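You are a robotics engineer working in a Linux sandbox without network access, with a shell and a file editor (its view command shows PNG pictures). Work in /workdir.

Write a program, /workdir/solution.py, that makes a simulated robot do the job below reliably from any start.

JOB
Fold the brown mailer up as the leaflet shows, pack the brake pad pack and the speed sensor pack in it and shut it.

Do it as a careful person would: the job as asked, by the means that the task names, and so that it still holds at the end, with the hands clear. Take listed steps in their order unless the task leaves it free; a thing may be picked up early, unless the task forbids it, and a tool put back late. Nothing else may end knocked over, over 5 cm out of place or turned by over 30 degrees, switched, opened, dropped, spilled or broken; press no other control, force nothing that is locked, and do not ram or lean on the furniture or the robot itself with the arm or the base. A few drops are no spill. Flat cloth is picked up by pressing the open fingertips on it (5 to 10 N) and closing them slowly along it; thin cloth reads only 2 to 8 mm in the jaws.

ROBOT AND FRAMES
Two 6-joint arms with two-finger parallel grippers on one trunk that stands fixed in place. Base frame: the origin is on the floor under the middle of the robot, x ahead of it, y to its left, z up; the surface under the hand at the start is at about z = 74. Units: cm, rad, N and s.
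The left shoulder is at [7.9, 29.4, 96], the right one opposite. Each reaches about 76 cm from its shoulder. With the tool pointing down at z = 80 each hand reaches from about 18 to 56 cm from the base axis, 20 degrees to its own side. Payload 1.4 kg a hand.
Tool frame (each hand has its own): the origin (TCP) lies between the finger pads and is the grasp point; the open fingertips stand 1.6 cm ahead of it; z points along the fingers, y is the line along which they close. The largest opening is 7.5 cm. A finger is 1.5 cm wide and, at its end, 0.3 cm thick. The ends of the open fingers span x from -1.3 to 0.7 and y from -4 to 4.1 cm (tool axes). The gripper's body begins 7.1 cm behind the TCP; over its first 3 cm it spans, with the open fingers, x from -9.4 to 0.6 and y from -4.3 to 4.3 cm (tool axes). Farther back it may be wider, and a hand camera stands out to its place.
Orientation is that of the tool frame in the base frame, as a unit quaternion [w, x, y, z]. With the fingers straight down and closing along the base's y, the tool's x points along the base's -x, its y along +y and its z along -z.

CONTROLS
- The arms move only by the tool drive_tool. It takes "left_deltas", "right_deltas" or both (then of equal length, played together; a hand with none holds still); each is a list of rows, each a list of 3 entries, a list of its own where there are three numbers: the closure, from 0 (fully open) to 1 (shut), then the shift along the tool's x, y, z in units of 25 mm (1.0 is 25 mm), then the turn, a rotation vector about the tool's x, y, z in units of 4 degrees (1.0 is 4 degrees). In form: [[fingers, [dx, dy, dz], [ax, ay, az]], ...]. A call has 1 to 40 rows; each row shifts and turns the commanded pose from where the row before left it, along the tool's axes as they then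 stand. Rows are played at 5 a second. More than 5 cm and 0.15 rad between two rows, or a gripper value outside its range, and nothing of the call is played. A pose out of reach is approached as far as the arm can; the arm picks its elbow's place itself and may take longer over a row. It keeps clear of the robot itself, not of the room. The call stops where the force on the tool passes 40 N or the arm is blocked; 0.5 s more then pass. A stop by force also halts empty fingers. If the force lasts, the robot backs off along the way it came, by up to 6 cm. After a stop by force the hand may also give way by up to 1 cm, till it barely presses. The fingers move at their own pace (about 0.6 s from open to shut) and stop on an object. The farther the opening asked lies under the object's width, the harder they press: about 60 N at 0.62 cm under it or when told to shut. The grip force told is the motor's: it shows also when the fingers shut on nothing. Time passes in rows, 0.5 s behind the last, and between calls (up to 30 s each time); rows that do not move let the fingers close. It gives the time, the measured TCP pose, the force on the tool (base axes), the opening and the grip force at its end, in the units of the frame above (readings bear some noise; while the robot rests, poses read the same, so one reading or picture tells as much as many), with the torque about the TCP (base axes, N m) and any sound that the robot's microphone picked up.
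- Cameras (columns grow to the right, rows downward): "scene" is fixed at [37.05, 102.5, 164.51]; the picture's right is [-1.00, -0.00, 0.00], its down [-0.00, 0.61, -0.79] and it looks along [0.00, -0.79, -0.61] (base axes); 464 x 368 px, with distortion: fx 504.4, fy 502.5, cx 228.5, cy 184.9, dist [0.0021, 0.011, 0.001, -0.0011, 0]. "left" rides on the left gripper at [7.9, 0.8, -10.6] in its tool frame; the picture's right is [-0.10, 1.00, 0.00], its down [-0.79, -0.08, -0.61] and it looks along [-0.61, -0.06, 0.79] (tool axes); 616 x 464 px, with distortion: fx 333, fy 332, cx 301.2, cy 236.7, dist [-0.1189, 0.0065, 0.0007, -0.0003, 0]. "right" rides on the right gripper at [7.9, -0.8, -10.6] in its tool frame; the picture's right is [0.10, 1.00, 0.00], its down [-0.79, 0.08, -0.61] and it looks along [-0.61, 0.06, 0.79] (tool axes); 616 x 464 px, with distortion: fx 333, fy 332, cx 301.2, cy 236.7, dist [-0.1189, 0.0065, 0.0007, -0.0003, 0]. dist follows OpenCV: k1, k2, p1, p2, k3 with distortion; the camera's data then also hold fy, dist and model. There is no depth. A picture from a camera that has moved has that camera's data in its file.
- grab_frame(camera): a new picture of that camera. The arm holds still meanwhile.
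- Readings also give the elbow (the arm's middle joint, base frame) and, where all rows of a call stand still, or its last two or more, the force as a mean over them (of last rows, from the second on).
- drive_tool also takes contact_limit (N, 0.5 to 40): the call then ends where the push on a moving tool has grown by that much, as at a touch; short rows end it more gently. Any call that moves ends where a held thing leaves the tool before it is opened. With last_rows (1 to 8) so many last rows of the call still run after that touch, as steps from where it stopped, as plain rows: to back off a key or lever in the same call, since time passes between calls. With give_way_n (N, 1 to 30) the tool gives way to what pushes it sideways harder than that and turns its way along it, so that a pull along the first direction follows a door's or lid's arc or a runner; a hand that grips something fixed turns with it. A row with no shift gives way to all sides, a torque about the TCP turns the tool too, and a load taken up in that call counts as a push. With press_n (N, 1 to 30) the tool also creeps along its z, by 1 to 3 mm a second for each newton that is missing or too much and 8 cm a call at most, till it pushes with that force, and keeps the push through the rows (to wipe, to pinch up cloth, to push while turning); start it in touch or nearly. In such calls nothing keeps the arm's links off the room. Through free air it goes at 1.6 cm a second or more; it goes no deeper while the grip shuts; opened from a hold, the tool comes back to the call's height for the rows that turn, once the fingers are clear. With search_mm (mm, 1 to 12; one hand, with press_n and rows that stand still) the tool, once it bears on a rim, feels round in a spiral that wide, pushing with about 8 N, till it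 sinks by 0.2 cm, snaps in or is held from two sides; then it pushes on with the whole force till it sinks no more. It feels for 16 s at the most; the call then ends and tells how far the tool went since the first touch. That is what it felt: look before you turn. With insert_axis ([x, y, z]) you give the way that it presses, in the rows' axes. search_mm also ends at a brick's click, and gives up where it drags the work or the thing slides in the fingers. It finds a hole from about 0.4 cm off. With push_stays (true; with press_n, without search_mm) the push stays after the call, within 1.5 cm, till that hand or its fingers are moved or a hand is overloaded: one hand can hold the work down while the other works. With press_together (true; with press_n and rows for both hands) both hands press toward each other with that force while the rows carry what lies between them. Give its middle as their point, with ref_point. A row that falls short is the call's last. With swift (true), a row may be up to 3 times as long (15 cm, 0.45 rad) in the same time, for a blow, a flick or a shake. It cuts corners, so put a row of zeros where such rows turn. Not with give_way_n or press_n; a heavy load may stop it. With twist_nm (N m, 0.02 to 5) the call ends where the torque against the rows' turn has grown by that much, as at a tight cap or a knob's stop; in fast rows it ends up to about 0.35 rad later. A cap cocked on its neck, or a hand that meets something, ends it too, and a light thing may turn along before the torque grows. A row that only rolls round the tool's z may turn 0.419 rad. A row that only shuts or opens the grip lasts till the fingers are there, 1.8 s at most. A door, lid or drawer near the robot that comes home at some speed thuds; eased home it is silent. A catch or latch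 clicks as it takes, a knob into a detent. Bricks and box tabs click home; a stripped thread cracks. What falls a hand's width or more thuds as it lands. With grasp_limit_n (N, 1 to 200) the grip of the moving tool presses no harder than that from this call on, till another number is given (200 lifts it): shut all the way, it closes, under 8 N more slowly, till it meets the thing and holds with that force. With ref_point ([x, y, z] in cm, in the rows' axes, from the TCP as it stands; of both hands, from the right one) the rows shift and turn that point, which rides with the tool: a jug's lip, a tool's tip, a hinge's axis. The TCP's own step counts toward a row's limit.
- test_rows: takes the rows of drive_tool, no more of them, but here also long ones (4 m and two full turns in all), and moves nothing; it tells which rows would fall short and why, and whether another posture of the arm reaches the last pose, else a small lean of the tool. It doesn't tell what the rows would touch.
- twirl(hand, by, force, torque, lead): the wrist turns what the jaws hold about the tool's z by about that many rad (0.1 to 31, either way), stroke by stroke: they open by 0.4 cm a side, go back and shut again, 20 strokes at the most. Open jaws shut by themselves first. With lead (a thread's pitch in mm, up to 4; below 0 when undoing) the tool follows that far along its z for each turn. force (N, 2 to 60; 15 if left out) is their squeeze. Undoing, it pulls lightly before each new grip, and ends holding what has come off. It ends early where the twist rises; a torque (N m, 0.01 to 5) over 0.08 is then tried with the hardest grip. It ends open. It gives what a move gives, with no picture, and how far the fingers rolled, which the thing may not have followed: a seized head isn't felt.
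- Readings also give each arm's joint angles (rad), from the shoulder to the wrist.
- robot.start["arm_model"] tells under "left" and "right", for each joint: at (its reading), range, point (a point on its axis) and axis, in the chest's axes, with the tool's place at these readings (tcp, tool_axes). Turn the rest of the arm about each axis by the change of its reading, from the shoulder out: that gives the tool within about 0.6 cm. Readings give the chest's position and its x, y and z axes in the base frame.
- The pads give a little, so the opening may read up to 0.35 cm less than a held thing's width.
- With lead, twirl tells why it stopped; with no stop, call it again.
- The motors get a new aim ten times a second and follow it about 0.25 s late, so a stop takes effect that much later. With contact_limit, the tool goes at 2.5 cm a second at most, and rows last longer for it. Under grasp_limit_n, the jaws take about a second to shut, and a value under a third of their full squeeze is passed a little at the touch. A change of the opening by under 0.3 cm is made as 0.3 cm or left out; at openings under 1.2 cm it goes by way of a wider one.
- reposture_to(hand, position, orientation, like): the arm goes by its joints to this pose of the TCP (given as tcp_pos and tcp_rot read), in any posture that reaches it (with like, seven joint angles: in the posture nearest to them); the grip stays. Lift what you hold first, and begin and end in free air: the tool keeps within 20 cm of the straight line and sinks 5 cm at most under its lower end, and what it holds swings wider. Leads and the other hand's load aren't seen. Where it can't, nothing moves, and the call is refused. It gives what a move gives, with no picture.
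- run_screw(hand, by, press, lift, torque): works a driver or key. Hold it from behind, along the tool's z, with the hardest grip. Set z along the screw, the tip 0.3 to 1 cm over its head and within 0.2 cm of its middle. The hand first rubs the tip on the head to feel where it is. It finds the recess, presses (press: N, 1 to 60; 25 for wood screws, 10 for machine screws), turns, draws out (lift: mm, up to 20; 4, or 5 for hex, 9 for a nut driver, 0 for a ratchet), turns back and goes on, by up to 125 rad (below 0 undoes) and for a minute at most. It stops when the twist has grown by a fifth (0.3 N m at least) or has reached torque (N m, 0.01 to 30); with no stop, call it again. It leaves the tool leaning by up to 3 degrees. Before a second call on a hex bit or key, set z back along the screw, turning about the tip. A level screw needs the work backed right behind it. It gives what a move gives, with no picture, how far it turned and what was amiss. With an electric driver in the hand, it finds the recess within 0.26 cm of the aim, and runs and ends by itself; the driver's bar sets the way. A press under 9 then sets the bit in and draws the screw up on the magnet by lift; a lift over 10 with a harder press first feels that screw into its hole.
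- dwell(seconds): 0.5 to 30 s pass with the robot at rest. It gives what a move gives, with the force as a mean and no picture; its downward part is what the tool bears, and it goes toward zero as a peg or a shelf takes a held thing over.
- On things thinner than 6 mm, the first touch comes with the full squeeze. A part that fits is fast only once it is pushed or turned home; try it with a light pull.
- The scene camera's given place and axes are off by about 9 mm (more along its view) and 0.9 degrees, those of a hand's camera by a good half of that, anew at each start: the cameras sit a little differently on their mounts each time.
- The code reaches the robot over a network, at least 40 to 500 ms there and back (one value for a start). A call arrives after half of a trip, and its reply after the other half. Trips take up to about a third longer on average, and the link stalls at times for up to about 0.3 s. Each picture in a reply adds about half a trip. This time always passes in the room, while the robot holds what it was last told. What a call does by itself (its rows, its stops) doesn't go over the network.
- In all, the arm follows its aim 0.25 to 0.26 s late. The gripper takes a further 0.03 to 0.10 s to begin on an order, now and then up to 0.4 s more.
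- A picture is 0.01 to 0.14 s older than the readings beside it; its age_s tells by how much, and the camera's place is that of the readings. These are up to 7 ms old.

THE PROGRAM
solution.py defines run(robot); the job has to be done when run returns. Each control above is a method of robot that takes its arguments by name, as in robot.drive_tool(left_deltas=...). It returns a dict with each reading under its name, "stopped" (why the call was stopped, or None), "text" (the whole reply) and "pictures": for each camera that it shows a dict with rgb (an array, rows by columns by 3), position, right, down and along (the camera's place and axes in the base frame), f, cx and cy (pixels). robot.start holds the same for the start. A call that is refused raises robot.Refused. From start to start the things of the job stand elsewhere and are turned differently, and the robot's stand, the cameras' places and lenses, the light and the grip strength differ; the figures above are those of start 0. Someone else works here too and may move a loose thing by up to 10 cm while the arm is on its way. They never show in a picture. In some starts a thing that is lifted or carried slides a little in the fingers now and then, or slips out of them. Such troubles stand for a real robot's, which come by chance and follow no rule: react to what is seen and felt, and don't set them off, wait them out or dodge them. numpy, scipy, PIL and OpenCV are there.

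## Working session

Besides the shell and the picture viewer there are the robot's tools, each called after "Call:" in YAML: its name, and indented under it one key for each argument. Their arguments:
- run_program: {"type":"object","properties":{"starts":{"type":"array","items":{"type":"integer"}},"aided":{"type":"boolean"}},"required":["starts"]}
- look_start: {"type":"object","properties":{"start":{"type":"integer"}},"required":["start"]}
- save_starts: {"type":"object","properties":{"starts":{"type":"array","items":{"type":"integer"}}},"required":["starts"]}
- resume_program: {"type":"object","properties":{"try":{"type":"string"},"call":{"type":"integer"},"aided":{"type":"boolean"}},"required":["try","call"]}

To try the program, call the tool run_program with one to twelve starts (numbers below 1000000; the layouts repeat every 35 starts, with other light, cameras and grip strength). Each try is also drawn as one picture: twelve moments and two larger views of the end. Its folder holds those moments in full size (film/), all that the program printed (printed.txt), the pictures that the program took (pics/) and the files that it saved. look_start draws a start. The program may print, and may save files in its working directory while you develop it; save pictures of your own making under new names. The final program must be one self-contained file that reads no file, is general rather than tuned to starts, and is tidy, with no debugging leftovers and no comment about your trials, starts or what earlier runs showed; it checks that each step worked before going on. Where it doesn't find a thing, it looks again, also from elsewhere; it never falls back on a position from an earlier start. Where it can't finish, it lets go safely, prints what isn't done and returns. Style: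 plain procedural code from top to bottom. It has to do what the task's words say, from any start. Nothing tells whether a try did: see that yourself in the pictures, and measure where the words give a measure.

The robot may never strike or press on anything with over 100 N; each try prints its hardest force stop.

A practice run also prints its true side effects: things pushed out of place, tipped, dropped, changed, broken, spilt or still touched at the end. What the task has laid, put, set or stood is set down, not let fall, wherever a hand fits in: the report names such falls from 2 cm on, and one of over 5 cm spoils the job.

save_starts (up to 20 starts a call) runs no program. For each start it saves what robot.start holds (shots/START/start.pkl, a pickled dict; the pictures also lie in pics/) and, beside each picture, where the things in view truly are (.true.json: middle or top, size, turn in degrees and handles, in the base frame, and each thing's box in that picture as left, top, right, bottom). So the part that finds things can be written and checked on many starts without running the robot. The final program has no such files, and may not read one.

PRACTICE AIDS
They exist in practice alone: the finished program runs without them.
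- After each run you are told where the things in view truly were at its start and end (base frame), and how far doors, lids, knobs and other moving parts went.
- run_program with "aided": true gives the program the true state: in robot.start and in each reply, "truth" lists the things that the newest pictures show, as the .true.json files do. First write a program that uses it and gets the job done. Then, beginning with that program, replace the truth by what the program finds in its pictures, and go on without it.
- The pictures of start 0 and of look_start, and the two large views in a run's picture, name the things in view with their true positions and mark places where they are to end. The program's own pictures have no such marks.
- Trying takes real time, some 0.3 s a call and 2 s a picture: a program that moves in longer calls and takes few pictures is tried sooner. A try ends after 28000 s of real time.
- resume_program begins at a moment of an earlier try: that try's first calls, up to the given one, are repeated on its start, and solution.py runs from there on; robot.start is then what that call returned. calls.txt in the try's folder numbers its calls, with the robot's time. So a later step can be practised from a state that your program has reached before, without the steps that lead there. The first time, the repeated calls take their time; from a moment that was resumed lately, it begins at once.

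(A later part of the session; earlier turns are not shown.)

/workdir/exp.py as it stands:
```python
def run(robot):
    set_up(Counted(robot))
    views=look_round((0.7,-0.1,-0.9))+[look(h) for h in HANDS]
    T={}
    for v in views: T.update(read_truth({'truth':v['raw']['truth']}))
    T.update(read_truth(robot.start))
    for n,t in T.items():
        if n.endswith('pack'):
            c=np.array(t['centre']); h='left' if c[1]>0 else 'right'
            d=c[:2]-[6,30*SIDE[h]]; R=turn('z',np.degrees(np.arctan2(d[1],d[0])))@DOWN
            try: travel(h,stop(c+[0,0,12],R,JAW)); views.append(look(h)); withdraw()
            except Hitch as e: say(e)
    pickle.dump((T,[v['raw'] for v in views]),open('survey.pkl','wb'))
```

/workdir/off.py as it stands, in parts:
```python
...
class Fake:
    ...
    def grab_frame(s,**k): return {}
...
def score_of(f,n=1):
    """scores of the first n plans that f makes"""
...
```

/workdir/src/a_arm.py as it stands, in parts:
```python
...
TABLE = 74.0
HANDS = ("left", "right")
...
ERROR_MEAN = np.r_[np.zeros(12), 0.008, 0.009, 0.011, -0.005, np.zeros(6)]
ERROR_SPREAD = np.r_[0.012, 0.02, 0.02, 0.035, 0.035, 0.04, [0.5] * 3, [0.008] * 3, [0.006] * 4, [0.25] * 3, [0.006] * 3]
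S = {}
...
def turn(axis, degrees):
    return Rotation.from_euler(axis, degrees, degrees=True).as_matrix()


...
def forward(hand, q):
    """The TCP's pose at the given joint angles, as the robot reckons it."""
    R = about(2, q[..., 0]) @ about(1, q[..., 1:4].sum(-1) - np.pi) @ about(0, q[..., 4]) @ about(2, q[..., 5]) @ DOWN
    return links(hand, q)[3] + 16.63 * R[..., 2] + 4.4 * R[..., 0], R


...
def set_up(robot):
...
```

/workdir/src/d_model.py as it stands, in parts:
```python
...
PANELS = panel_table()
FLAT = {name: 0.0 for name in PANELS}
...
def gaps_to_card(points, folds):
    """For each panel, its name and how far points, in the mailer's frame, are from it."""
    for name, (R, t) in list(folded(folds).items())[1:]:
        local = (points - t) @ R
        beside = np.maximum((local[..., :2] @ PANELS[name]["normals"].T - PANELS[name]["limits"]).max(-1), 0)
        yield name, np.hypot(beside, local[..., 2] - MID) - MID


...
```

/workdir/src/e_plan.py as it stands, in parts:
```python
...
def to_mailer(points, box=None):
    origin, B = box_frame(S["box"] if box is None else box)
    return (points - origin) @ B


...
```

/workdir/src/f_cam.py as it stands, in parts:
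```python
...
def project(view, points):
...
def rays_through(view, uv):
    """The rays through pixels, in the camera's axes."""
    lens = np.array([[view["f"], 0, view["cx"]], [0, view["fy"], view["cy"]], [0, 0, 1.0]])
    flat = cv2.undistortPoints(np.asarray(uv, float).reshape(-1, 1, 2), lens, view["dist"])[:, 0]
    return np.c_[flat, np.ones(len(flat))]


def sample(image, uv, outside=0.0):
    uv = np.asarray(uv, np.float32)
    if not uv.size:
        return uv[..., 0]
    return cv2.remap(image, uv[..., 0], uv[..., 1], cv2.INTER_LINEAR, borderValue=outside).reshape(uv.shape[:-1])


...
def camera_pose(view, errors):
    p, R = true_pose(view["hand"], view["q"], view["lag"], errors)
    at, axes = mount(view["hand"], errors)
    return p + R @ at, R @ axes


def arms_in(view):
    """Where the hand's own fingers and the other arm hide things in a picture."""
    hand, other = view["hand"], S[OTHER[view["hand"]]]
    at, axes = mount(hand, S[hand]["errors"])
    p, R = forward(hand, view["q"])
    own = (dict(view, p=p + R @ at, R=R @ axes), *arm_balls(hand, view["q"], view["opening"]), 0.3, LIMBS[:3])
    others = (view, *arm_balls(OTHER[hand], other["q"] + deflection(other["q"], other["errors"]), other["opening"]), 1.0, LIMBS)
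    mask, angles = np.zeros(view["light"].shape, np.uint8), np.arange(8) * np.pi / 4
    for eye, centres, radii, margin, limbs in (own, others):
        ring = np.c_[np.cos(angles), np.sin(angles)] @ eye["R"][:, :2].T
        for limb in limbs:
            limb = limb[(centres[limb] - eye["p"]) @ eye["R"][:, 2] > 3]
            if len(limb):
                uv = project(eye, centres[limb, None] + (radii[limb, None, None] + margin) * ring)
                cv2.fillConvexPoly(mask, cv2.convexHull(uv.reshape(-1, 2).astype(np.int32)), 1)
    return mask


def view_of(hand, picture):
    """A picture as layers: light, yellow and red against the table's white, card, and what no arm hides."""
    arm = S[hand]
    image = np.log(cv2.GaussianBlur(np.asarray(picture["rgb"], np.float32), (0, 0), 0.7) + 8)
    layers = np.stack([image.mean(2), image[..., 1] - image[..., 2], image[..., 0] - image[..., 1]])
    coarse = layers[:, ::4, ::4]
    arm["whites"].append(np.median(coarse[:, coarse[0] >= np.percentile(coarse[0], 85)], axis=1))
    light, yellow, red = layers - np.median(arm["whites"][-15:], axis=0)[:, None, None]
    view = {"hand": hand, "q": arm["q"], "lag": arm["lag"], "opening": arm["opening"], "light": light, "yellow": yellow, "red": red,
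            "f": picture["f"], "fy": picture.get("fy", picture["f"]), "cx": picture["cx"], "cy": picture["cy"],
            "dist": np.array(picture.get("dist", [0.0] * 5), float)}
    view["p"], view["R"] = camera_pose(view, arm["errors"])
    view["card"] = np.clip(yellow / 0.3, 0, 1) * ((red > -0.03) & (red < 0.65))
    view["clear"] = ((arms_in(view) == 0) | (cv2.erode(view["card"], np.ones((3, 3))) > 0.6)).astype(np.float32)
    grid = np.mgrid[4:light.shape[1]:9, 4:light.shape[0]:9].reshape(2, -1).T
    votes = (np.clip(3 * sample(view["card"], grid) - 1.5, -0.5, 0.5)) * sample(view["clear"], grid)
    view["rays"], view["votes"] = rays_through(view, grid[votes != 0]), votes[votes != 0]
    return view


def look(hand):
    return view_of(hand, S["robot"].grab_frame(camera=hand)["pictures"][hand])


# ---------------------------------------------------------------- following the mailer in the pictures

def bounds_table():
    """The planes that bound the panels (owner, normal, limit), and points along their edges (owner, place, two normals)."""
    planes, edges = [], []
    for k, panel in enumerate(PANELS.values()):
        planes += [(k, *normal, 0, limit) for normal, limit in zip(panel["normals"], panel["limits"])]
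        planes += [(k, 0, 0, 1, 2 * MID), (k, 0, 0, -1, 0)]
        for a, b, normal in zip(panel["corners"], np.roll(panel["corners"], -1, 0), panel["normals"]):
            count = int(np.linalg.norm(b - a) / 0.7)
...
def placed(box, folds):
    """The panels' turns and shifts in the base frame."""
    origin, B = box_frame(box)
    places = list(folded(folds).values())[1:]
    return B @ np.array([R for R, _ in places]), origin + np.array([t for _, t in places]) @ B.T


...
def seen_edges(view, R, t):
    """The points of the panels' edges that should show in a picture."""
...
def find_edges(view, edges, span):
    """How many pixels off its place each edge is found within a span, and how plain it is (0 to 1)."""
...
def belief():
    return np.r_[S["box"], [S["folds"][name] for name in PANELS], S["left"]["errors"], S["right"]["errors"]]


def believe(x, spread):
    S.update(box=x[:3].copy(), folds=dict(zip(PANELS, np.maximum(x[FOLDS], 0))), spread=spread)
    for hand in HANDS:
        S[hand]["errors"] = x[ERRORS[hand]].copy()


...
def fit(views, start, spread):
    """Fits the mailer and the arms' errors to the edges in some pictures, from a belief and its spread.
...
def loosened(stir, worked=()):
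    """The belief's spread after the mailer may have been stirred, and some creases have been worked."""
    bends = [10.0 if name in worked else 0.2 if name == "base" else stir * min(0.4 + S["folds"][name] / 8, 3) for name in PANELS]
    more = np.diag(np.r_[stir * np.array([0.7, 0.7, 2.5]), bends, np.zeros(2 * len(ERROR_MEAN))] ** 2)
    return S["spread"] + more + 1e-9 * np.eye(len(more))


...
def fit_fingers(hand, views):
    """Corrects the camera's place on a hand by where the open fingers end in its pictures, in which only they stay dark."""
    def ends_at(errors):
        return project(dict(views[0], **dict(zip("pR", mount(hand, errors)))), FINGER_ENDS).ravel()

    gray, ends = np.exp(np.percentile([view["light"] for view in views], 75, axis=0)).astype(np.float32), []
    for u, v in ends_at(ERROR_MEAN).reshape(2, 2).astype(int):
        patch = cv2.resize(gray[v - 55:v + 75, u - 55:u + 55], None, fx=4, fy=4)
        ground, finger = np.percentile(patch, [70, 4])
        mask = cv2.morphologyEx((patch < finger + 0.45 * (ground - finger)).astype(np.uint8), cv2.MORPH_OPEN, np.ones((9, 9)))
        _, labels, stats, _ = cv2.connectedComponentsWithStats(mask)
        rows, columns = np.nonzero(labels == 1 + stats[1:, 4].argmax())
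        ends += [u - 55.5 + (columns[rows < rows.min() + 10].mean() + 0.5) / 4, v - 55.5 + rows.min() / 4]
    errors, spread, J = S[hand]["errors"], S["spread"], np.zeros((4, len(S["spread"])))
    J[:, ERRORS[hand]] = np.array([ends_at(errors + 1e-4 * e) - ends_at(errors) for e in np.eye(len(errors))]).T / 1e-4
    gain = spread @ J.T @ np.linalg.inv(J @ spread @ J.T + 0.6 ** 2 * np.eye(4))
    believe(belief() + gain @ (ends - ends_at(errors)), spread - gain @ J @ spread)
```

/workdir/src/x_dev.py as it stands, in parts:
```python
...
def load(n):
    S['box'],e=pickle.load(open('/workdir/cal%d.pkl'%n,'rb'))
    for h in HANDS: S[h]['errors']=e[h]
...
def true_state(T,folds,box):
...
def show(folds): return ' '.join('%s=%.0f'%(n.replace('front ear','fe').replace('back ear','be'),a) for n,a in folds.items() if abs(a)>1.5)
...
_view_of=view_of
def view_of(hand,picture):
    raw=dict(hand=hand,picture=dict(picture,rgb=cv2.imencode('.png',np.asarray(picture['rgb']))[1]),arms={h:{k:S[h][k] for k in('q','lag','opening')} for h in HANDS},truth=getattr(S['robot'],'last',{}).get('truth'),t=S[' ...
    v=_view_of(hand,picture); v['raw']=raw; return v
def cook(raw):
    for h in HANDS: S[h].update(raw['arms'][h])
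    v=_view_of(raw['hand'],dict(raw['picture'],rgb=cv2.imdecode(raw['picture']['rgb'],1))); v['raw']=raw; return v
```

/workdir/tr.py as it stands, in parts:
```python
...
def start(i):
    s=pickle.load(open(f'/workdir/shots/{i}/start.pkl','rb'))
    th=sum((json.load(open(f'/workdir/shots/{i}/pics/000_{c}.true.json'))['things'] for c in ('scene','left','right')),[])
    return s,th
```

View /workdir/v/a.png

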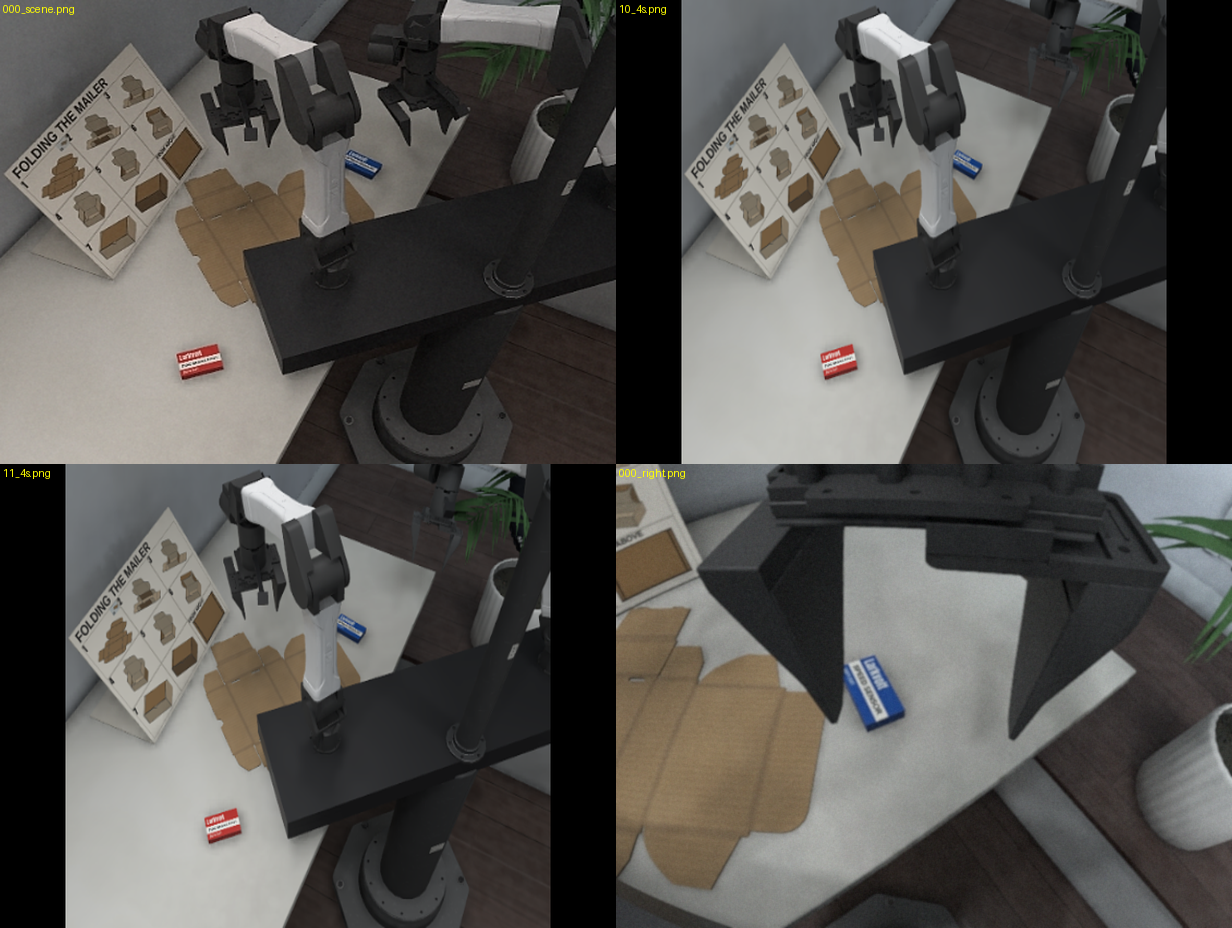

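```bash
cd /workdir; python3 - <<'E'
s=open('src/f_cam.py').read()
a=s.index('def view_of'); b=s.index('# ---------------------------------------------------------------- following')
s=s[:a]+'''def view_of(hand, picture):
    """A picture as layers of light, yellow and red, with the arm's posture and what the arms hide."""
    arm = S[hand]
    image = np.log(cv2.GaussianBlur(np.asarray(picture["rgb"], np.float32), (0, 0), 0.7) + 8)
    view = {"hand": hand, "q": arm["q"], "lag": arm["lag"], "opening": arm["opening"],
            "layers": np.stack([image.mean(2), image[..., 1] - image[..., 2], image[..., 0] - image[..., 1]]),
            "f": picture["f"], "fy": picture.get("fy", picture["f"]), "cx": picture["cx"], "cy": picture["cy"],
            "dist": np.array(picture.get("dist", [0.0] * 5), float)}
    coarse = view["layers"][:, ::4, ::4]
    arm["whites"].append(np.median(coarse[:, coarse[0] >= np.percentile(coarse[0], 85)], axis=1))
    view["p"], view["R"] = camera_pose(view, arm["errors"])
    view["hidden"] = arms_in(view)
    return developed(view)


def developed(view):
    """Sets a view's colours against the table's white, and marks where it shows card."""
    whites = np.array(S[view["hand"]]["whites"])
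    white = np.median(whites[whites[:, 0] > whites[:, 0].max() - 0.4], axis=0)
    light, yellow, red = view["layers"] - white[:, None, None]
    card = np.clip(yellow / 0.3, 0, 1) * ((red > -0.03) & (red < 0.65))
    clear = ((view["hidden"] == 0) | (cv2.erode(card, np.ones((3, 3))) > 0.6)).astype(np.float32)
    grid = np.mgrid[4:light.shape[1]:9, 4:light.shape[0]:9].reshape(2, -1).T
    votes = np.clip(3 * sample(card, grid) - 1.5, -0.5, 0.5) * sample(clear, grid)
    view["p"], view["R"] = camera_pose(view, S[view["hand"]]["errors"])
    return dict(view, light=light, yellow=yellow, red=red, card=card, clear=clear, rays=rays_through(view, grid[votes != 0]), votes=votes[votes != 0])


def look(hand):
    return view_of(hand, S["robot"].grab_frame(camera=hand)["pictures"][hand])


'''+s[b:]
s=s.replace('np.zeros(view["light"].shape, np.uint8)','np.zeros(view["layers"].shape[1:], np.uint8)')
open('src/f_cam.py','w').write(s)
E
cat > src/j_find.py <<'E'


# ---------------------------------------------------------------- finding things

GRID = np.stack(np.meshgrid(np.arange(-20, 105.0), np.arange(-90, 91.0), TABLE, indexing="ij"), -1)[:, :, 0]
OUTLINES = [panel["corners"] for panel in PANELS.values()]


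def cell(points):
    """The rows and columns of places in the map of the table, which has one cell a centimetre."""
    cells = np.clip(np.round(np.asarray(points)[..., :2] - GRID[0, 0, :2]), 0, np.array(GRID.shape[:2]) - 1).astype(int)
    return cells[..., 0], cells[..., 1]


def from_above(views):
    """A map of the table's plane: light, yellow, red, card, and whether it was seen."""
    total = np.zeros((5,) + GRID.shape[:2])
    for view in views:
        uv, rays = project(view, GRID), GRID - view["p"]
        ahead = rays @ view["R"][:, 2] > 0.55 * np.linalg.norm(rays, axis=-1)
        weight = ahead * (sample(view["clear"], uv) > 0.99) * (40 / np.linalg.norm(rays, axis=-1)) ** 6
        total += weight * np.array([sample(view[layer], uv) for layer in ("light", "yellow", "red", "card")] + [1 + 0 * weight])
    return total / (total[4] + 1e-9)


def footprint(heading, grow=0.0):
    """The flat blank about its base's middle, as a patch of the map."""
    mask = np.zeros((65 * 4, 65 * 4), np.uint8)
    for corners in OUTLINES:
        cv2.fillPoly(mask, [np.round((corners @ turn("z", heading)[:2, :2].T + 32.5)[:, ::-1] * 4 - 0.5).astype(np.int32)], 1)
    outside = cv2.distanceTransform(1 - mask, cv2.DIST_L2, 3) / 4
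    return cv2.resize((outside <= grow).astype(np.float32), (65, 65), interpolation=cv2.INTER_AREA)


def find_blank(views):
    """Where the flat blank's shape covers the most card, and what share of it is seen to be card there."""
    _, _, _, card, seen = from_above(views)
    votes, found = (np.clip(4 * card - 2, -1, 1) * seen).astype(np.float32), []
    for heading in range(-180, 180, 4):
        shape = footprint(heading)
        match = cv2.filter2D(votes, -1, shape, borderType=cv2.BORDER_CONSTANT) / shape.sum()
        found.append((match.max(), *GRID.reshape(-1, 3)[match.argmax(), :2], heading))
    return np.array(max(found)[1:]), max(found)[0]
E
cat > ov2.py <<'E'
import glob
exec(compile(''.join(open(f).read() for f in sorted(glob.glob('/workdir/src/[a-w]_*.py'))+['/workdir/src/x_dev.py']),'all','exec'))
class R0:
    def __init__(s,n): s.start=pickle.load(open('/workdir/shots/%d/start.pkl'%n,'rb'))
def survey_data(f):
    n=int(f.split('start')[1].split('/')[0]); set_up(R0(n%35 if n%35<20 else 0))
    T,raws=pickle.load(open(f,'rb')); views=[cook(r) for r in raws]
    return n,T,[developed(v) for v in views]
def rgb_of(v): return cv2.imdecode(v['raw']['picture']['rgb'],1)[...,::-1].copy()
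def overlay(v,box=None,folds=None,span=3.5):
    im=rgb_of(v); im[v['clear']<.5]//=2
    e=seen_edges(v,*placed(S['box'] if box is None else box,S['folds'] if folds is None else folds)); 
    if len(e['rim']):
        off,plain=find_edges(v,e,span)
        for (a,b),rim,p in zip(e['uv'],e['rim'],plain): cv2.circle(im,(int(a+.5),int(b+.5)),1,((0,255,0) if rim else (255,255,0)) if p>.3 else ((0,0,255) if rim else (255,0,255)),-1)
    return im[::-1,::-1]
def sheet(ims,cols,w,name='v/a.png'):
    ims=[cv2.resize(np.ascontiguousarray(i),(w,int(w*i.shape[0]/i.shape[1])),interpolation=cv2.INTER_AREA) for i in ims]
    ims+=[ims[0]*0]*(-len(ims)%cols)
    cv2.imwrite(name,np.vstack([np.hstack(ims[r:r+cols]) for r in range(0,len(ims),cols)]))
def map_rgb(M):
    l,y,r,c,seen=M; g=l+(y-r)/3
    return (np.clip(np.exp(np.stack([g-y,g,g+r],-1))*230,0,255)*seen[...,None]).astype(np.uint8)[::-1,::-1]
E
cat > t.py <<'E'
exec(open('ov2.py').read())
ims=[]
for f in sorted(glob.glob('runs/0[67]*/survey.pkl')):
    n,T,views=survey_data(f); t0=time.time()
    box,m=find_blank(views[:12]); t1=time.time()
    ims.append(map_rgb(from_above(views[:12])))
    tb,_,e=true_state(T,FLAT,np.r_[T['base']['centre'][:2],T['base']['yaw']])
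    S['box']=box
    x,sp,share=fit(views[:14],belief(),loosened(3.0)); believe(x,sp); t2=time.time()
    print(n,'true',tb,'match',box,'%.2f'%m,'fit',x[:3],'sd',np.sqrt(np.diag(sp))[:3],'share %.2f'%share,'t %.1f %.1f'%(t1-t0,t2-t1),show(S['folds']))
    for h in HANDS: fit_fingers(h,[v for v in views[:12] if v['hand']==h])
    print('  ',S['box'],*[((S[h]['errors']-ERROR_MEAN)/ERROR_SPREAD).round(1) for h in HANDS],sep='\n   ')
    views=[developed(v) for v in views]
    ims.append(map_rgb(from_above(views[:12])))
    v=views[5]; r=v['raw']['picture']; p,R=forward(v['hand'],v['q']); print('   cam in tool',[ (forward(v['hand'],v['q'])[1].T@(v['raw']['picture']['position']-forward(v['hand'],v['q'])[0])).round(2).tolist() for v in views[:4]])
sheet(ims,4,330)
E
python3 t.py
```

```text
7 true [  30.66  -22.17 -128.68] match [  31.  -22. -128.] 0.81 fit [  29.65  -22.04 -128.65] sd [0.24 0.26 0.36] share 0.95 t 0.3 0.7 
  
   [  29.66  -22.2  -128.76]
   [-0.2 -0.6 -0.1  1.5  0.4 -0.6 -1.6 -0.6  2.4 -0.2  0.  -0.5 -0.2  0.1  0.3  0.3 -0.  -0.3  0.1  0.3 -1.2 -0.1]
   [ 0.2 -0.6 -0.1  1.1 -0.5 -0.1 -0.3  0.1 -0.6  0.1  0.4 -0.2 -0.   0.   0.6  0.3  0.1  0.3 -0.2  0.1 -1.2  0.1]
   cam in tool [[7.93, 0.68, -10.57], [7.89, 0.7, -10.62], [7.87, 0.77, -10.59], [7.89, 0.76, -10.57]]
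17 true [ 36.     2.6  -81.02] match [ 35.   3. -80.] 0.65 fit [ 36.56   1.88 -81.73] sd [0.22 0.26 0.34] share 0.95 t 0.3 0.9 
  
   [ 36.56   1.91 -81.71]
   [-0.  -0.6 -0.6 -1.  -0.8  0.8  1.2 -0.4 -0.8  0.1  0.  -0.5 -0.1 -0.1 -0.5  0.  -0.3 -0.5  0.   0.5 -0.6 -0. ]
   [-0.6 -0.2 -0.3 -0.2 -0.8  0.2 -0.2  1.1  0.7  0.5  0.3 -0.1 -0.  -0.1 -0.4  0.6  0.2  0.5  0.2 -0.5 -1.5 -0.3]
   cam in tool [[7.97, 0.74, -10.61], [7.94, 0.71, -10.6], [7.91, 0.71, -10.64], [7.91, 0.72, -10.57]]
2 true [52.47 -7.04 72.64] match [52. -7. 72.] 0.71 fit [52.1  -7.58 72.06] sd [0.22 0.33 0.33] share 0.96 t 0.2 0.7 
  
   [52.16 -7.64 72.  ]
   [-0.5 -0.7 -0.2 -0.3 -0.1 -0.   1.9 -0.5  1.7  0.8 -0.2  0.4  0.2 -0.1  0.1 -0.5 -0.5 -0.3 -0.6  0.2 -0.8 -0.2]
   [-0.9 -0.7  0.2  0.5  0.3  1.1  0.7 -0.5  0.2 -0.3 -0.7 -0.4  0.1  0.  -0.1  0.4  0.5  0.3 -0.4 -0.2 -2.  -0.5]
   cam in tool [[8.0, 0.85, -10.64], [8.0, 0.77, -10.64], [7.99, 0.77, -10.61], [7.99, 0.75, -10.63]]
4 true [ 45.14 -20.26 153.17] match [ 46. -21. 152.] 0.84 fit [ 43.67 -20.5  152.6 ] sd [0.23 0.31 0.35] share 0.91 t 0.3 0.7 
  
   [ 43.68 -20.64 152.55]
   [-0.4 -0.7  0.3  0.6 -0.1  0.6 -1.8 -0.8  2.4  0.1 -0.5 -0.4  0.   0.  -0.4 -0.3 -0.4  0.8  0.1 -0.7 -0.9 -0.2]
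   [-0.9 -0.8  0.7  1.4  0.3 -0.3 -0.3 -0.   0.6 -0.4 -0.   0.4 -0.1  0.2  0.5  0.2  0.5 -0.8 -0.5 -0.2 -1.5 -0.4]
   cam in tool [[7.96, 0.81, -10.6], [8.0, 0.84, -10.64], [8.0, 0.79, -10.62], [7.97, 0.83, -10.63]]
9 true [ 40.2    9.82 154.88] match [ 39.  11. 156.] 0.71 fit [ 39.98   9.72 154.2 ] sd [0.22 0.28 0.33] share 0.94 t 0.3 0.6 
  
   [ 39.99   9.8  154.28]
   [-0.4 -0.6 -0.2 -0.4 -0.1 -0.2  0.3 -0.2 -0.6 -0.  -0.1 -0.1  0.1 -0.1 -0.4 -0.1 -0.7  1.2  0.1 -0.3 -0.8 -0.2]
   [-1.5 -0.3  0.1  0.6  1.  -2.5 -0.2 -0.   1.5  1.   0.3  0.1  0.1  0.  -0.3  0.7  0.7 -1.1 -0.2 -0.1 -2.3 -0.7]
   cam in tool [[8.02, 0.79, -10.64], [8.0, 0.76, -10.63], [7.98, 0.73, -10.62], [7.94, 0.74, -10.58]]
```

View /workdir/v/a.png

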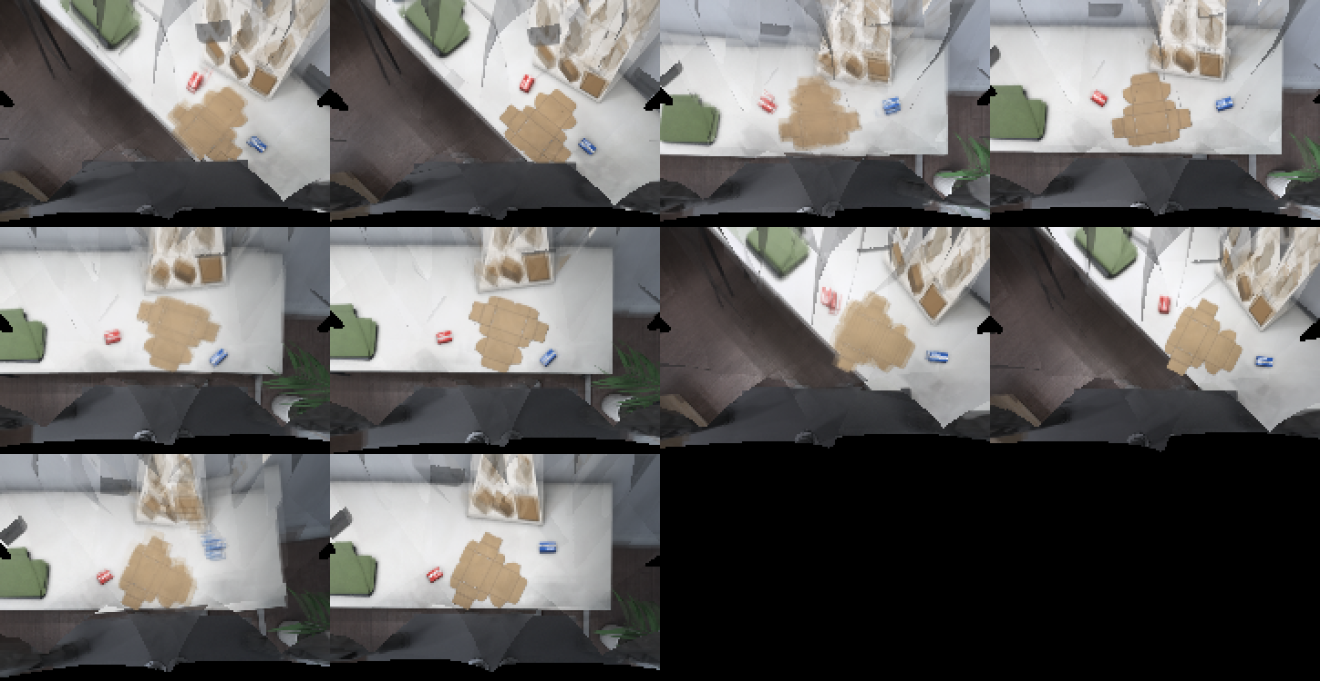

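```bash
cd /workdir; cat > t2.py <<'E'
exec(open('/workdir/off.py').read().split("if __name__")[0])
import sys
class R0:
    def __init__(s,n): s.start=pickle.load(open('/workdir/shots/%d/start.pkl'%n,'rb'))
set_up(R0(0))
def say(*a): pass
for x in eval(sys.argv[1]):
  for y in (-24,-16,-8,0,8,16,24):
    out=[]
    for yaw in range(90,271,15):
        S['box']=np.array([x,y,yaw],float)
        g=score_of(raise_walls,2)
        out.append('%4.1f%s'%(min(p['score'] for p in g),g[0]['hand'][0]) if len(g)==2 else '  .  ')
    print('%d %3d'%(x,y),' '.join(out),flush=True)
E
export OMP_NUM_THREADS=1; (python3 t2.py "(34,42,50)" > /tmp/m1 &  python3 t2.py "(38,46)" > /tmp/m2; wait); echo "      " $(seq -f '%5g' 90 15 270); sort -n -s -k1,1 /tmp/m1 /tmp/m2
```

```text
       90 105 120 135 150 165 180 195 210 225 240 255 270
34 -24   .     .     .     .     .     .     .     .     .     .     .     .     .  
34 -16   .     .     .     .     .     .     .     .     .     .     .     .     .  
34  -8   .     .     .    0.5l   .     .     .     .     .     .     .     .     .  
34   0   .     .     .    1.0l  0.8l   .     .     .     .     .     .     .     .  
34   8   .     .     .    0.4l  1.0l  0.8l  0.2l   .     .     .     .     .     .  
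34  16   .     .     .    0.3l  1.0l  1.0l  1.0l   .     .     .     .     .     .  
34  24   .     .     .     .    0.5l  1.0l  1.0l  0.4l   .     .     .     .     .  
38 -24   .     .     .     .     .     .     .     .     .     .     .     .     .  
38 -16   .     .     .     .     .     .     .     .     .     .     .     .     .  
38  -8   .     .    0.0l  0.8l   .     .     .     .     .     .     .     .     .  
38   0   .     .    0.0l  0.9l  1.0l  0.4l   .     .     .     .     .     .     .  
38   8   .     .     .    0.9l  1.0l  1.0l  0.4l   .     .     .     .     .     .  
38  16   .     .     .     .    0.8l  1.0l  1.0l  0.4l   .     .     .     .     .  
38  24   .     .     .     .    0.0l  1.0l  1.0l  1.0l  0.0l   .     .     .     .  
42 -24   .     .     .     .     .     .     .     .     .     .     .     .     .  
42 -16   .     .     .     .     .     .     .     .     .     .     .     .     .  
42  -8   .     .     .    1.0l  0.2l   .     .     .     .     .     .     .     .  
42   0   .     .     .    1.0l  1.0l  0.7l   .     .     .     .     .     .     .  
42   8   .     .     .    0.4l  1.0l  1.0l  1.0l   .     .     .     .     .     .  
42  16   .     .     .    0.0l  1.0l  1.0l  1.0l  0.4l   .     .     .     .     .  
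42  24   .     .     .     .    0.4l  1.0l  1.0l  1.0l  0.2l   .     .     .     .  
46 -24   .     .     .     .     .     .     .     .     .     .     .     .     .  
46 -16   .     .     .     .     .     .     .     .     .     .     .     .     .  
46  -8   .     .     .    0.3l  0.9l   .     .     .     .     .     .     .     .  
46   0   .     .     .    1.0l  1.0l  1.0l   .     .     .     .     .     .     .  
46   8   .     .     .    1.0l  1.0l  1.0l  1.0l   .     .     .     .     .     .  
46  16   .     .     .     .    1.0l  1.0l  1.0l  1.0l   .     .     .     .     .  
46  24   .     .     .     .    0.4l  1.0l  1.0l  1.0l  0.4l   .     .     .     .  
50 -24   .     .     .     .     .     .     .     .     .     .     .     .     .  
50 -16   .     .     .     .     .     .     .     .     .     .     .     .     .  
50  -8   .     .     .     .    0.1l   .     .     .     .     .     .     .     .  
50   0   .     .     .    0.0l  1.0l  0.1l   .     .     .     .     .     .     .  
50   8   .     .     .     .    1.0l  1.0l   .     .     .     .     .     .     .  
50  16   .     .     .     .    1.0l  1.0l  1.0l   .     .     .     .     .     .  
50  24   .     .     .     .     .    1.0l  1.0l  0.9l   .     .     .     .     .  
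```

```bash
cd /workdir; python3 - <<'E'
s=open('src/j_find.py').read()
s+='''

def distance_out(mask):
    """How far each cell is outside a region of the map; below 0 within it."""
    mask = mask.astype(np.uint8)
    return np.clip(cv2.distanceTransform(1 - mask, cv2.DIST_L2, 5) - cv2.distanceTransform(mask, cv2.DIST_L2, 5), -99, 99)


def largest(mask):
    _, labels, stats, _ = cv2.connectedComponentsWithStats(mask.astype(np.uint8))
    return labels == 1 + stats[1:, 4].argmax() if mask.any() else mask > 0


def hull_of(mask):
    hull = np.zeros(mask.shape, np.uint8)
    if mask.any():
        cv2.fillConvexPoly(hull, cv2.convexHull(np.argwhere(mask)[:, ::-1].astype(np.int32)), 1)
    return hull > 0


def paint_of(name, light, yellow, red):
    """Where a pack's own colour shows."""
    return ((red - yellow > 0.33) & (light > -1.8) if name == "brake pad pack" else (yellow < -0.25) & (red < -0.1))


def map_table(views):
    """Notes how far each place is inside the table's edge, and how far from things that are no part of the job."""
    light, yellow, red, _, _ = from_above(views)
    blank = np.min([gap for _, gap in gaps_to_card(to_mailer(GRID), FLAT)], 0) < 2.5
    plain = (light > -0.5) & (light != 0) & (np.hypot(yellow, red) < 0.09)
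    table = hull_of(largest(cv2.morphologyEx((plain | blank & (yellow > 0.2)).astype(np.uint8), cv2.MORPH_OPEN, np.ones((5, 5)))))
    S["inside"] = -distance_out(table)
    foreign = (S["inside"] > 2) & ~blank & (yellow > 0.14) & (yellow > red)
    foreign = cv2.morphologyEx(foreign.astype(np.uint8), cv2.MORPH_OPEN, np.ones((2, 2)))
    count, labels = cv2.connectedComponents(cv2.dilate(foreign, np.ones((13, 13))))
    things = [hull_of((labels == k) & (foreign > 0)) for k in range(1, count) if foreign[labels == k].sum() > 40]
    S["apart"] = distance_out(np.any(things + [0 * blank], 0)) - 3


def pack_corners(x, y, z, yaw, size):
    return (np.array(list(np.ndindex(2, 2, 2))) - [0.5, 0.5, 0]) * size @ turn("z", yaw).T + [x, y, z]


def sight_pack(name, view, floor=TABLE, slack=0.1):
    """A pack's pose from the outline of its colour in a picture, with by how many cm that misses; or None."""
    paint = cv2.morphologyEx(paint_of(name, view["light"], view["yellow"], view["red"]).astype(np.uint8), cv2.MORPH_OPEN, np.ones((2, 2)))
    count, labels = cv2.connectedComponents(cv2.dilate(paint, np.ones((5, 5))))
    pixels = np.argwhere(paint)[:, ::-1]
    if len(pixels) < 40:
        return None
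    rays = rays_through(view, pixels) @ view["R"].T
    places = view["p"] + rays * ((floor + 1.5 - view["p"][2]) / np.minimum(rays[:, 2:], -0.01))
    near = S["inside"][cell(places)] > (-3 if floor == TABLE else -999)
    if near.sum() < 40:
        return None
    near &= np.linalg.norm(places - np.median(places[near], 0), axis=1) < 9
    if near.sum() < 40:
        return None
    ways = np.c_[np.cos(np.arange(24) * np.pi / 12), np.sin(np.arange(24) * np.pi / 12)].T
    extent, middle = (pixels[near] @ ways).max(0) - 0.5, places[near].mean(0)
    scale, sights = np.linalg.norm(middle - view["p"]) / view["f"], []
    for size in (PACKS[name], PACKS[name][[0, 2, 1]]):
        def misses(x):
            return np.r_[((project(view, pack_corners(*x, size)) @ ways).max(0) - extent) * scale, 0.2 * (x[2] - floor) / slack]
        for yaw in (0, 60, 120):
            best = least_squares(misses, [*middle[:2], floor, yaw], x_scale=[1, 1, 1, 15], max_nfev=15)
            sights.append(dict(zip(("x", "y", "z", "yaw"), best.x), size=size, miss=np.sqrt(np.mean(best.fun ** 2)) + scale + 0.1 * (size[2] > 2)))
    return min(sights, key=lambda sight: sight["miss"])
'''
s=s.replace('OUTLINES =','PACKS = {"brake pad pack": np.array([7.5, 4.8, 1.7]), "speed sensor pack": np.array([8.5, 4.5, 1.7])}\nOUTLINES =')
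open('src/j_find.py','w').write(s)
s=open('src/f_cam.py').read()
s=s.replace('''np.percentile([view["light"] for view in views], 75, axis=0)''','''np.percentile([view["light"] for view in views], 90, axis=0)''')
open('src/f_cam.py','w').write(s)
E
cat > t.py <<'E'
exec(open('ov2.py').read())
ims=[]
for f in sorted(glob.glob('runs/0[67]*/survey.pkl')):
    n,T,views=survey_data(f); t0=time.time()
    box,m=find_blank(views[:12]); S['box']=box
    x,sp,share=fit(views[:14],belief(),loosened(3.0)); believe(x,sp)
    for h in HANDS: fit_fingers(h,[v for v in views[:12] if v['hand']==h])
    print(n,[S[h]['errors'][6:9] for h in HANDS])
    views=[developed(v) for v in views]
    map_table(views[:12]); im=map_rgb(from_above(views[:12]))[::-1,::-1].copy()
    im[np.abs(S['inside'])<1.1]=(255,0,0); im[np.abs(S['apart'])<.6]=(0,0,255); ims.append(im[::-1,::-1])
    for name in PACKS:
        t=T[name]; print(' ',name,t['centre'],t['yaw'])
        for k,v in enumerate(views):
            s=sight_pack(name,v)
            if s: print('     ',k,v['hand'],np.array([s['x'],s['y'],s['z']])-np.array(t['centre'])+[0,0,.85],'%.0f'%((s['yaw']-t['yaw']+90)%180-90),s['size'][2],'%.2f'%s['miss'])
sheet(ims,3,440)
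E
python3 t.py
```

```text
7 [array([-0.79, -0.27,  1.19]), array([-0.16,  0.06, -0.29])]
  brake pad pack [58.4, -17.5, 74.8] -28.0
      2 left [-1.01 -1.05 -0.49] -22 1.7 1.23
      3 left [-0.63 -0.34 -0.15] -3 1.7 0.58
      4 left [-0.05 -0.68 -0.13] -1 1.7 0.59
      5 left [-0.63 -0.41 -0.15] -2 1.7 0.57
      6 right [ 0.05 -0.55 -0.39] 28 1.7 1.06
      7 right [-0.44  0.17 -0.21] 7 1.7 0.58
      8 right [-0.41  0.09 -0.13] 2 1.7 0.48
      9 right [-0.68  0.16 -0.12] 2 1.7 0.49
      10 right [-0.66  0.08 -0.16] 1 1.7 0.51
      11 right [-0.73  0.32 -0.18] 1 1.7 0.52
      12 left [-1.12 -0.22 -0.15] -3 1.7 0.52
      13 right [ 0.05  0.35 -0.34] -10 1.7 0.94
      14 right [-0.52  0.06 -0.13] -1 1.7 0.25
  speed sensor pack [24.6, -50.2, 74.8] -131.0
      4 left [-1.03 -1.85 -0.22] 23 1.7 0.87
      7 right [-0.87 -0.14 -0.09] 1 1.7 0.34
      8 right [-0.14  0.77 -0.5 ] 10 4.5 1.13
      15 right [-0.81 -0.25 -0.06] -1 1.7 0.21
17 [array([ 0.61, -0.2 , -0.4 ]), array([-0.12,  0.55,  0.35])]
  brake pad pack [48.6, 31.4, 74.8] -123.0
      0 left [ 1.83 -0.78 -0.28] 0 1.7 0.76
      1 left [ 1.51 -0.57 -0.12] -2 1.7 0.41
      2 left [ 1.03 -0.78 -0.1 ] -0 1.7 0.40
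      3 left [ 1.02 -0.74 -0.1 ] -1 1.7 0.40
      5 left [ 1.4  -1.25 -0.49] 2 1.7 0.95
      8 right [ 1.24  0.23 -0.25] -2 1.7 0.73
      9 right [ 2.94  0.18 -0.9 ] -0 1.7 2.02
      10 right [ 1.17 -0.   -0.12] 0 1.7 0.56
      11 right [ 1.48 -0.18 -0.15] -1 1.7 0.58
      12 left [-0.45 -0.84 -0.05] 21 4.8 0.74
      13 right [ 0.14 -2.19 -0.96] 10 1.7 2.07
      14 left [ 1.14 -0.98 -0.06] 0 1.7 0.21
  speed sensor pack [46.2, -37.2, 74.8] -73.0
      4 left [ 0.82 -1.67 -0.14] 1 1.7 0.64
      5 left [ 0.95 -2.01 -0.15] 1 1.7 0.60
      6 right [ 0.98 -0.65 -0.12] 0 1.7 0.40
      7 right [ 0.55 -0.68 -0.12] 1 1.7 0.40
      8 right [ 0.4  -0.52 -0.15] -2 1.7 0.47
      9 right [ 0.1  -0.56 -0.13] -1 1.7 0.41
      11 right [ 0.16  0.   -0.87] 5 1.7 1.60
      12 left [-0.81  0.67 -1.33] -9 1.7 2.73
      13 right [-0.5   0.79 -0.6 ] 6 4.5 1.36
      15 right [ 0.31 -0.58 -0.06] -2 1.7 0.20
2 [array([ 0.96, -0.25,  0.84]), array([ 0.37, -0.26,  0.09])]
  brake pad pack [43.0, 28.3, 74.8] -77.0
      0 left [ 0.65  0.46 -0.57] 7 4.8 1.19
      1 left [ 0.54 -0.43 -0.13] 1 1.7 0.40
      2 left [ 0.31 -0.45 -0.11] 1 1.7 0.38
      3 left [ 0.19 -0.36 -0.12] -0 1.7 0.40
      5 left [ 0.37 -0.5  -0.18] 0 1.7 0.44
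      8 right [ 0.69  0.56 -0.19] -4 1.7 0.59
      9 right [ 1.01 -0.27 -0.58] -40 1.7 1.39
      10 right [ 0.34  0.66 -0.11] -3 1.7 0.53
      11 right [ 0.24  0.21 -0.14] -3 1.7 0.54
      12 left [ 0.09 -0.55 -0.01] -22 4.8 0.71
      13 right [ 0.07 -0.53 -0.26] -4 1.7 0.76
      14 left [ 0.29 -0.57 -0.08] -1 1.7 0.21
  speed sensor pack [32.5, -28.8, 74.8] -44.0
      4 left [-0.16 -1.3  -0.11] -4 1.7 0.51
      5 left [ 0.56 -1.48 -0.23] -11 1.7 0.76
      7 right [-0.19 -0.37 -0.15] 0 1.7 0.40
      8 right [-0.19 -0.26 -0.12] -2 1.7 0.37
      11 right [-0.43  0.03 -0.32] 7 1.7 0.67
      12 left [-0.75 -0.83 -0.24] -4 1.7 0.77
      13 right [ 0.98 -1.14 -0.7 ] -15 4.5 1.59
      15 right [-0.14 -0.17 -0.11] -1 1.7 0.25
4 [array([-0.87, -0.39,  1.23]), array([-0.17, -0.01,  0.31])]
  brake pad pack [61.9, -4.9, 74.8] -6.0
      3 left [-0.85 -0.44 -0.17] -5 1.7 0.61
      4 left [-0.36 -0.77 -0.17] -3 1.7 0.60
      8 right [ 2.08 -1.41 -0.98] 27 1.7 2.13
      9 right [-1.16 -0.03 -0.14] 2 1.7 0.54
      10 right [-0.36  0.09 -0.14] 1 1.7 0.52
      11 right [ 2.32 -1.8  -1.26] 19 1.7 2.48
      12 left [-1.14 -0.49 -0.19] -2 1.7 0.54
      13 right [-1.07 -0.43 -0.15] 1 1.7 0.48
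      14 right [3.22 1.94 0.4 ] -2 1.7 0.40
  speed sensor pack [31.7, -59.2, 74.8] -96.0
      4 left [-2.27 -3.99 -0.6 ] 9 1.7 1.70
      6 right [-1.33 -0.45 -0.13] -0 1.7 0.44
      7 right [-1.06 -0.24 -0.25] 4 1.7 0.65
      8 right [-1.44 -0.02 -0.51] -1 1.7 0.91
      15 right [-1.67 -0.61 -0.07] -1 1.7 0.21
9 [array([ 0.15, -0.11, -0.31]), array([-0.08, -0.01,  0.74])]
  brake pad pack [37.3, 33.0, 74.8] 123.0
      1 left [ 0.24  0.09 -0.1 ] -1 1.7 0.36
      2 left [ 0.37  0.02 -0.1 ] 0 1.7 0.37
      3 left [ 3.52 -0.9  -1.8 ] -45 4.8 3.33
      5 left [ 1.32 -0.2  -0.5 ] -78 1.7 1.08
      10 right [ 0.35  1.18 -0.14] -6 1.7 0.56
      11 right [ 1.8   1.13 -0.46] -63 1.7 1.19
      12 left [ 3.05 -1.44 -1.5 ] -9 4.8 2.91
      13 right [-0.05  0.28 -0.24] -6 1.7 0.72
      14 left [ 0.29 -0.   -0.08] -0 1.7 0.22
  speed sensor pack [52.9, -28.7, 74.8] 92.0
      0 left [ -6.12 138.35   0.32] -87 1.7 1.12
      2 left [-0.2  -0.82 -0.17] 3 1.7 0.60
      3 left [-0.3  -0.33 -0.21] 2 1.7 0.69
      4 left [-0.02 -0.88 -0.15] 4 1.7 0.64
      5 left [ 0.13 -0.55 -0.21] 2 1.7 0.79
      6 right [-0.06 -0.06 -0.21] -1 1.7 0.53
      7 right [-0.33  0.02 -0.2 ] -3 1.7 0.50
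      8 right [-0.15 -0.02 -0.16] 1 1.7 0.48
      9 right [-0.15 -0.11 -0.15] 1 1.7 0.48
      10 right [ 0.19  1.29 -0.91] -86 1.7 1.68
      11 right [-0.38  0.19 -0.31] 1 1.7 0.70
      12 left [-0.55  0.11 -0.39] 3 1.7 0.98
      13 right [-2.4   3.21 -1.71] -32 4.5 3.14
      15 right [ 0.21 -0.06 -0.03] -1 1.7 0.16
```

View /workdir/v/a.png

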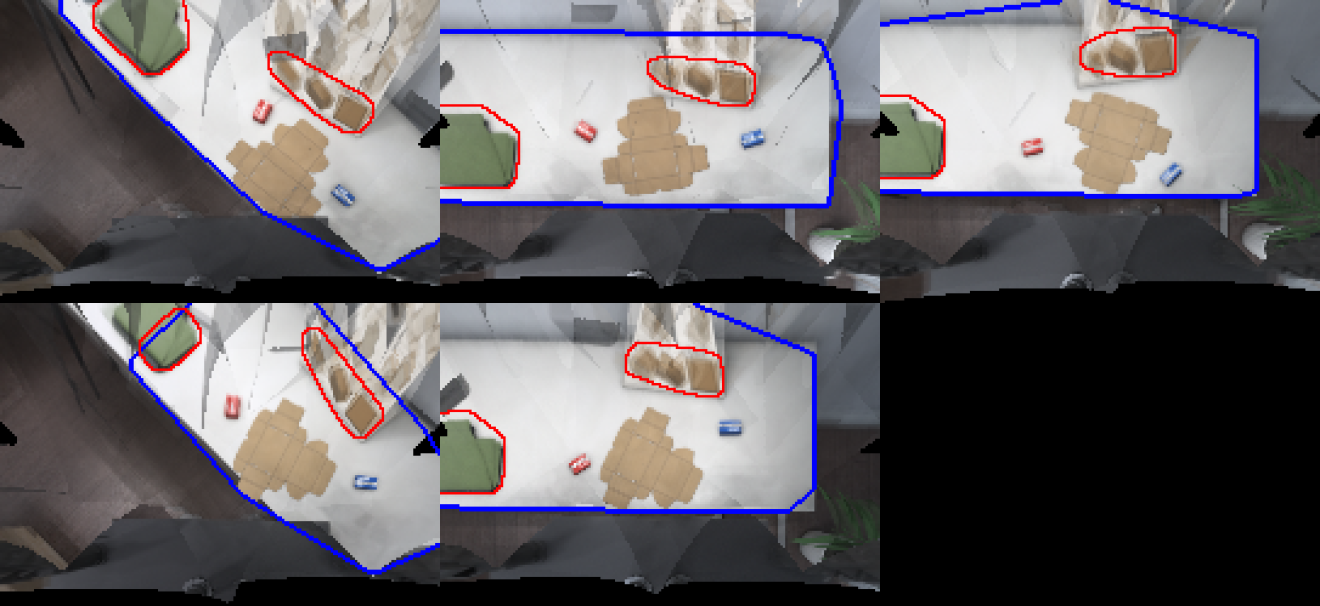

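```bash
cd /workdir; python3 - <<'E'
s=open('src/j_find.py').read()
s=s.replace('(S["inside"] > 2) & ~blank & (yellow > 0.14) & (yellow > red)','~blank & (yellow > 0.12) & (yellow > red)')
s=s.replace('0)) - 3\n','0)) - 4\n')
s=s.replace('''extent, middle = (pixels[near] @ ways).max(0) - 0.5,''','''extent, middle = (pixels[near] @ ways).max(0) - 0.9,''')
open('src/j_find.py','w').write(s)
E
cat > t.py <<'E'
exec(open('ov2.py').read())
ims=[]; im2=[]
for f in sorted(glob.glob('runs/0[67]*/survey.pkl')):
    n,T,views=survey_data(f); t0=time.time()
    box,m=find_blank(views[:12]); S['box']=box
    x,sp,share=fit(views[:14],belief(),loosened(3.0)); believe(x,sp)
    for h in HANDS: fit_fingers(h,[v for v in views[:12] if v['hand']==h])
    views=[developed(v) for v in views]
    map_table(views[:12]); im=map_rgb(from_above(views[:12]))[::-1,::-1].copy()
    im[np.abs(S['inside'])<1.1]=(255,0,0); im[np.abs(S['apart'])<.6]=(0,0,255); ims.append(cv2.resize(im[::-1,::-1],(616,464)))
    for name,v in zip([k for k in T if k.endswith('pack')],views[14:]):
        t=T[name]; s=sight_pack(name,v)
        print(n,name,np.array([s['x'],s['y'],s['z']])-np.array(t['centre'])+[0,0,.85],'%.0f'%((s['yaw']-t['yaw']+90)%180-90),s['size'][2],'%.2f'%s['miss'],[round(min(x['miss'] for x in [sight_pack(name,w) for w in views[:12]] if x),2)])
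        if n==4:
            im=rgb_of(v)
            for u in project(v,pack_corners(s['x'],s['y'],s['z'],s['yaw'],s['size'])): cv2.circle(im,tuple(u.round().astype(int).tolist()),2,(0,255,0),-1)
            im2.append(im[::-1,::-1])
    if n==4: im2+=[overlay(views[4])]
sheet(ims+im2,4,340)
E
python3 t.py
```

```text
7 brake pad pack [-0.5   0.07 -0.15] -1 1.7 0.27 [np.float64(0.54)]
7 speed sensor pack [-0.8  -0.26 -0.08] -1 1.7 0.24 [np.float64(0.38)]
17 brake pad pack [ 1.15 -0.98 -0.09] 0 1.7 0.24 [np.float64(0.45)]
17 speed sensor pack [ 0.32 -0.58 -0.09] -2 1.7 0.22 [np.float64(0.45)]
2 brake pad pack [ 0.3  -0.57 -0.1 ] -1 1.7 0.24 [np.float64(0.43)]
2 speed sensor pack [-0.13 -0.17 -0.14] -1 1.7 0.28 [np.float64(0.41)]
4 brake pad pack [3.28 1.96 0.37] -2 1.7 0.38 [np.float64(0.59)]
4 speed sensor pack [-1.66 -0.63 -0.09] -1 1.7 0.23 [np.float64(0.49)]
9 brake pad pack [ 0.31 -0.   -0.1 ] -1 1.7 0.25 [np.float64(0.41)]
9 speed sensor pack [ 0.22 -0.06 -0.06] -1 1.7 0.18 [np.float64(0.53)]
```

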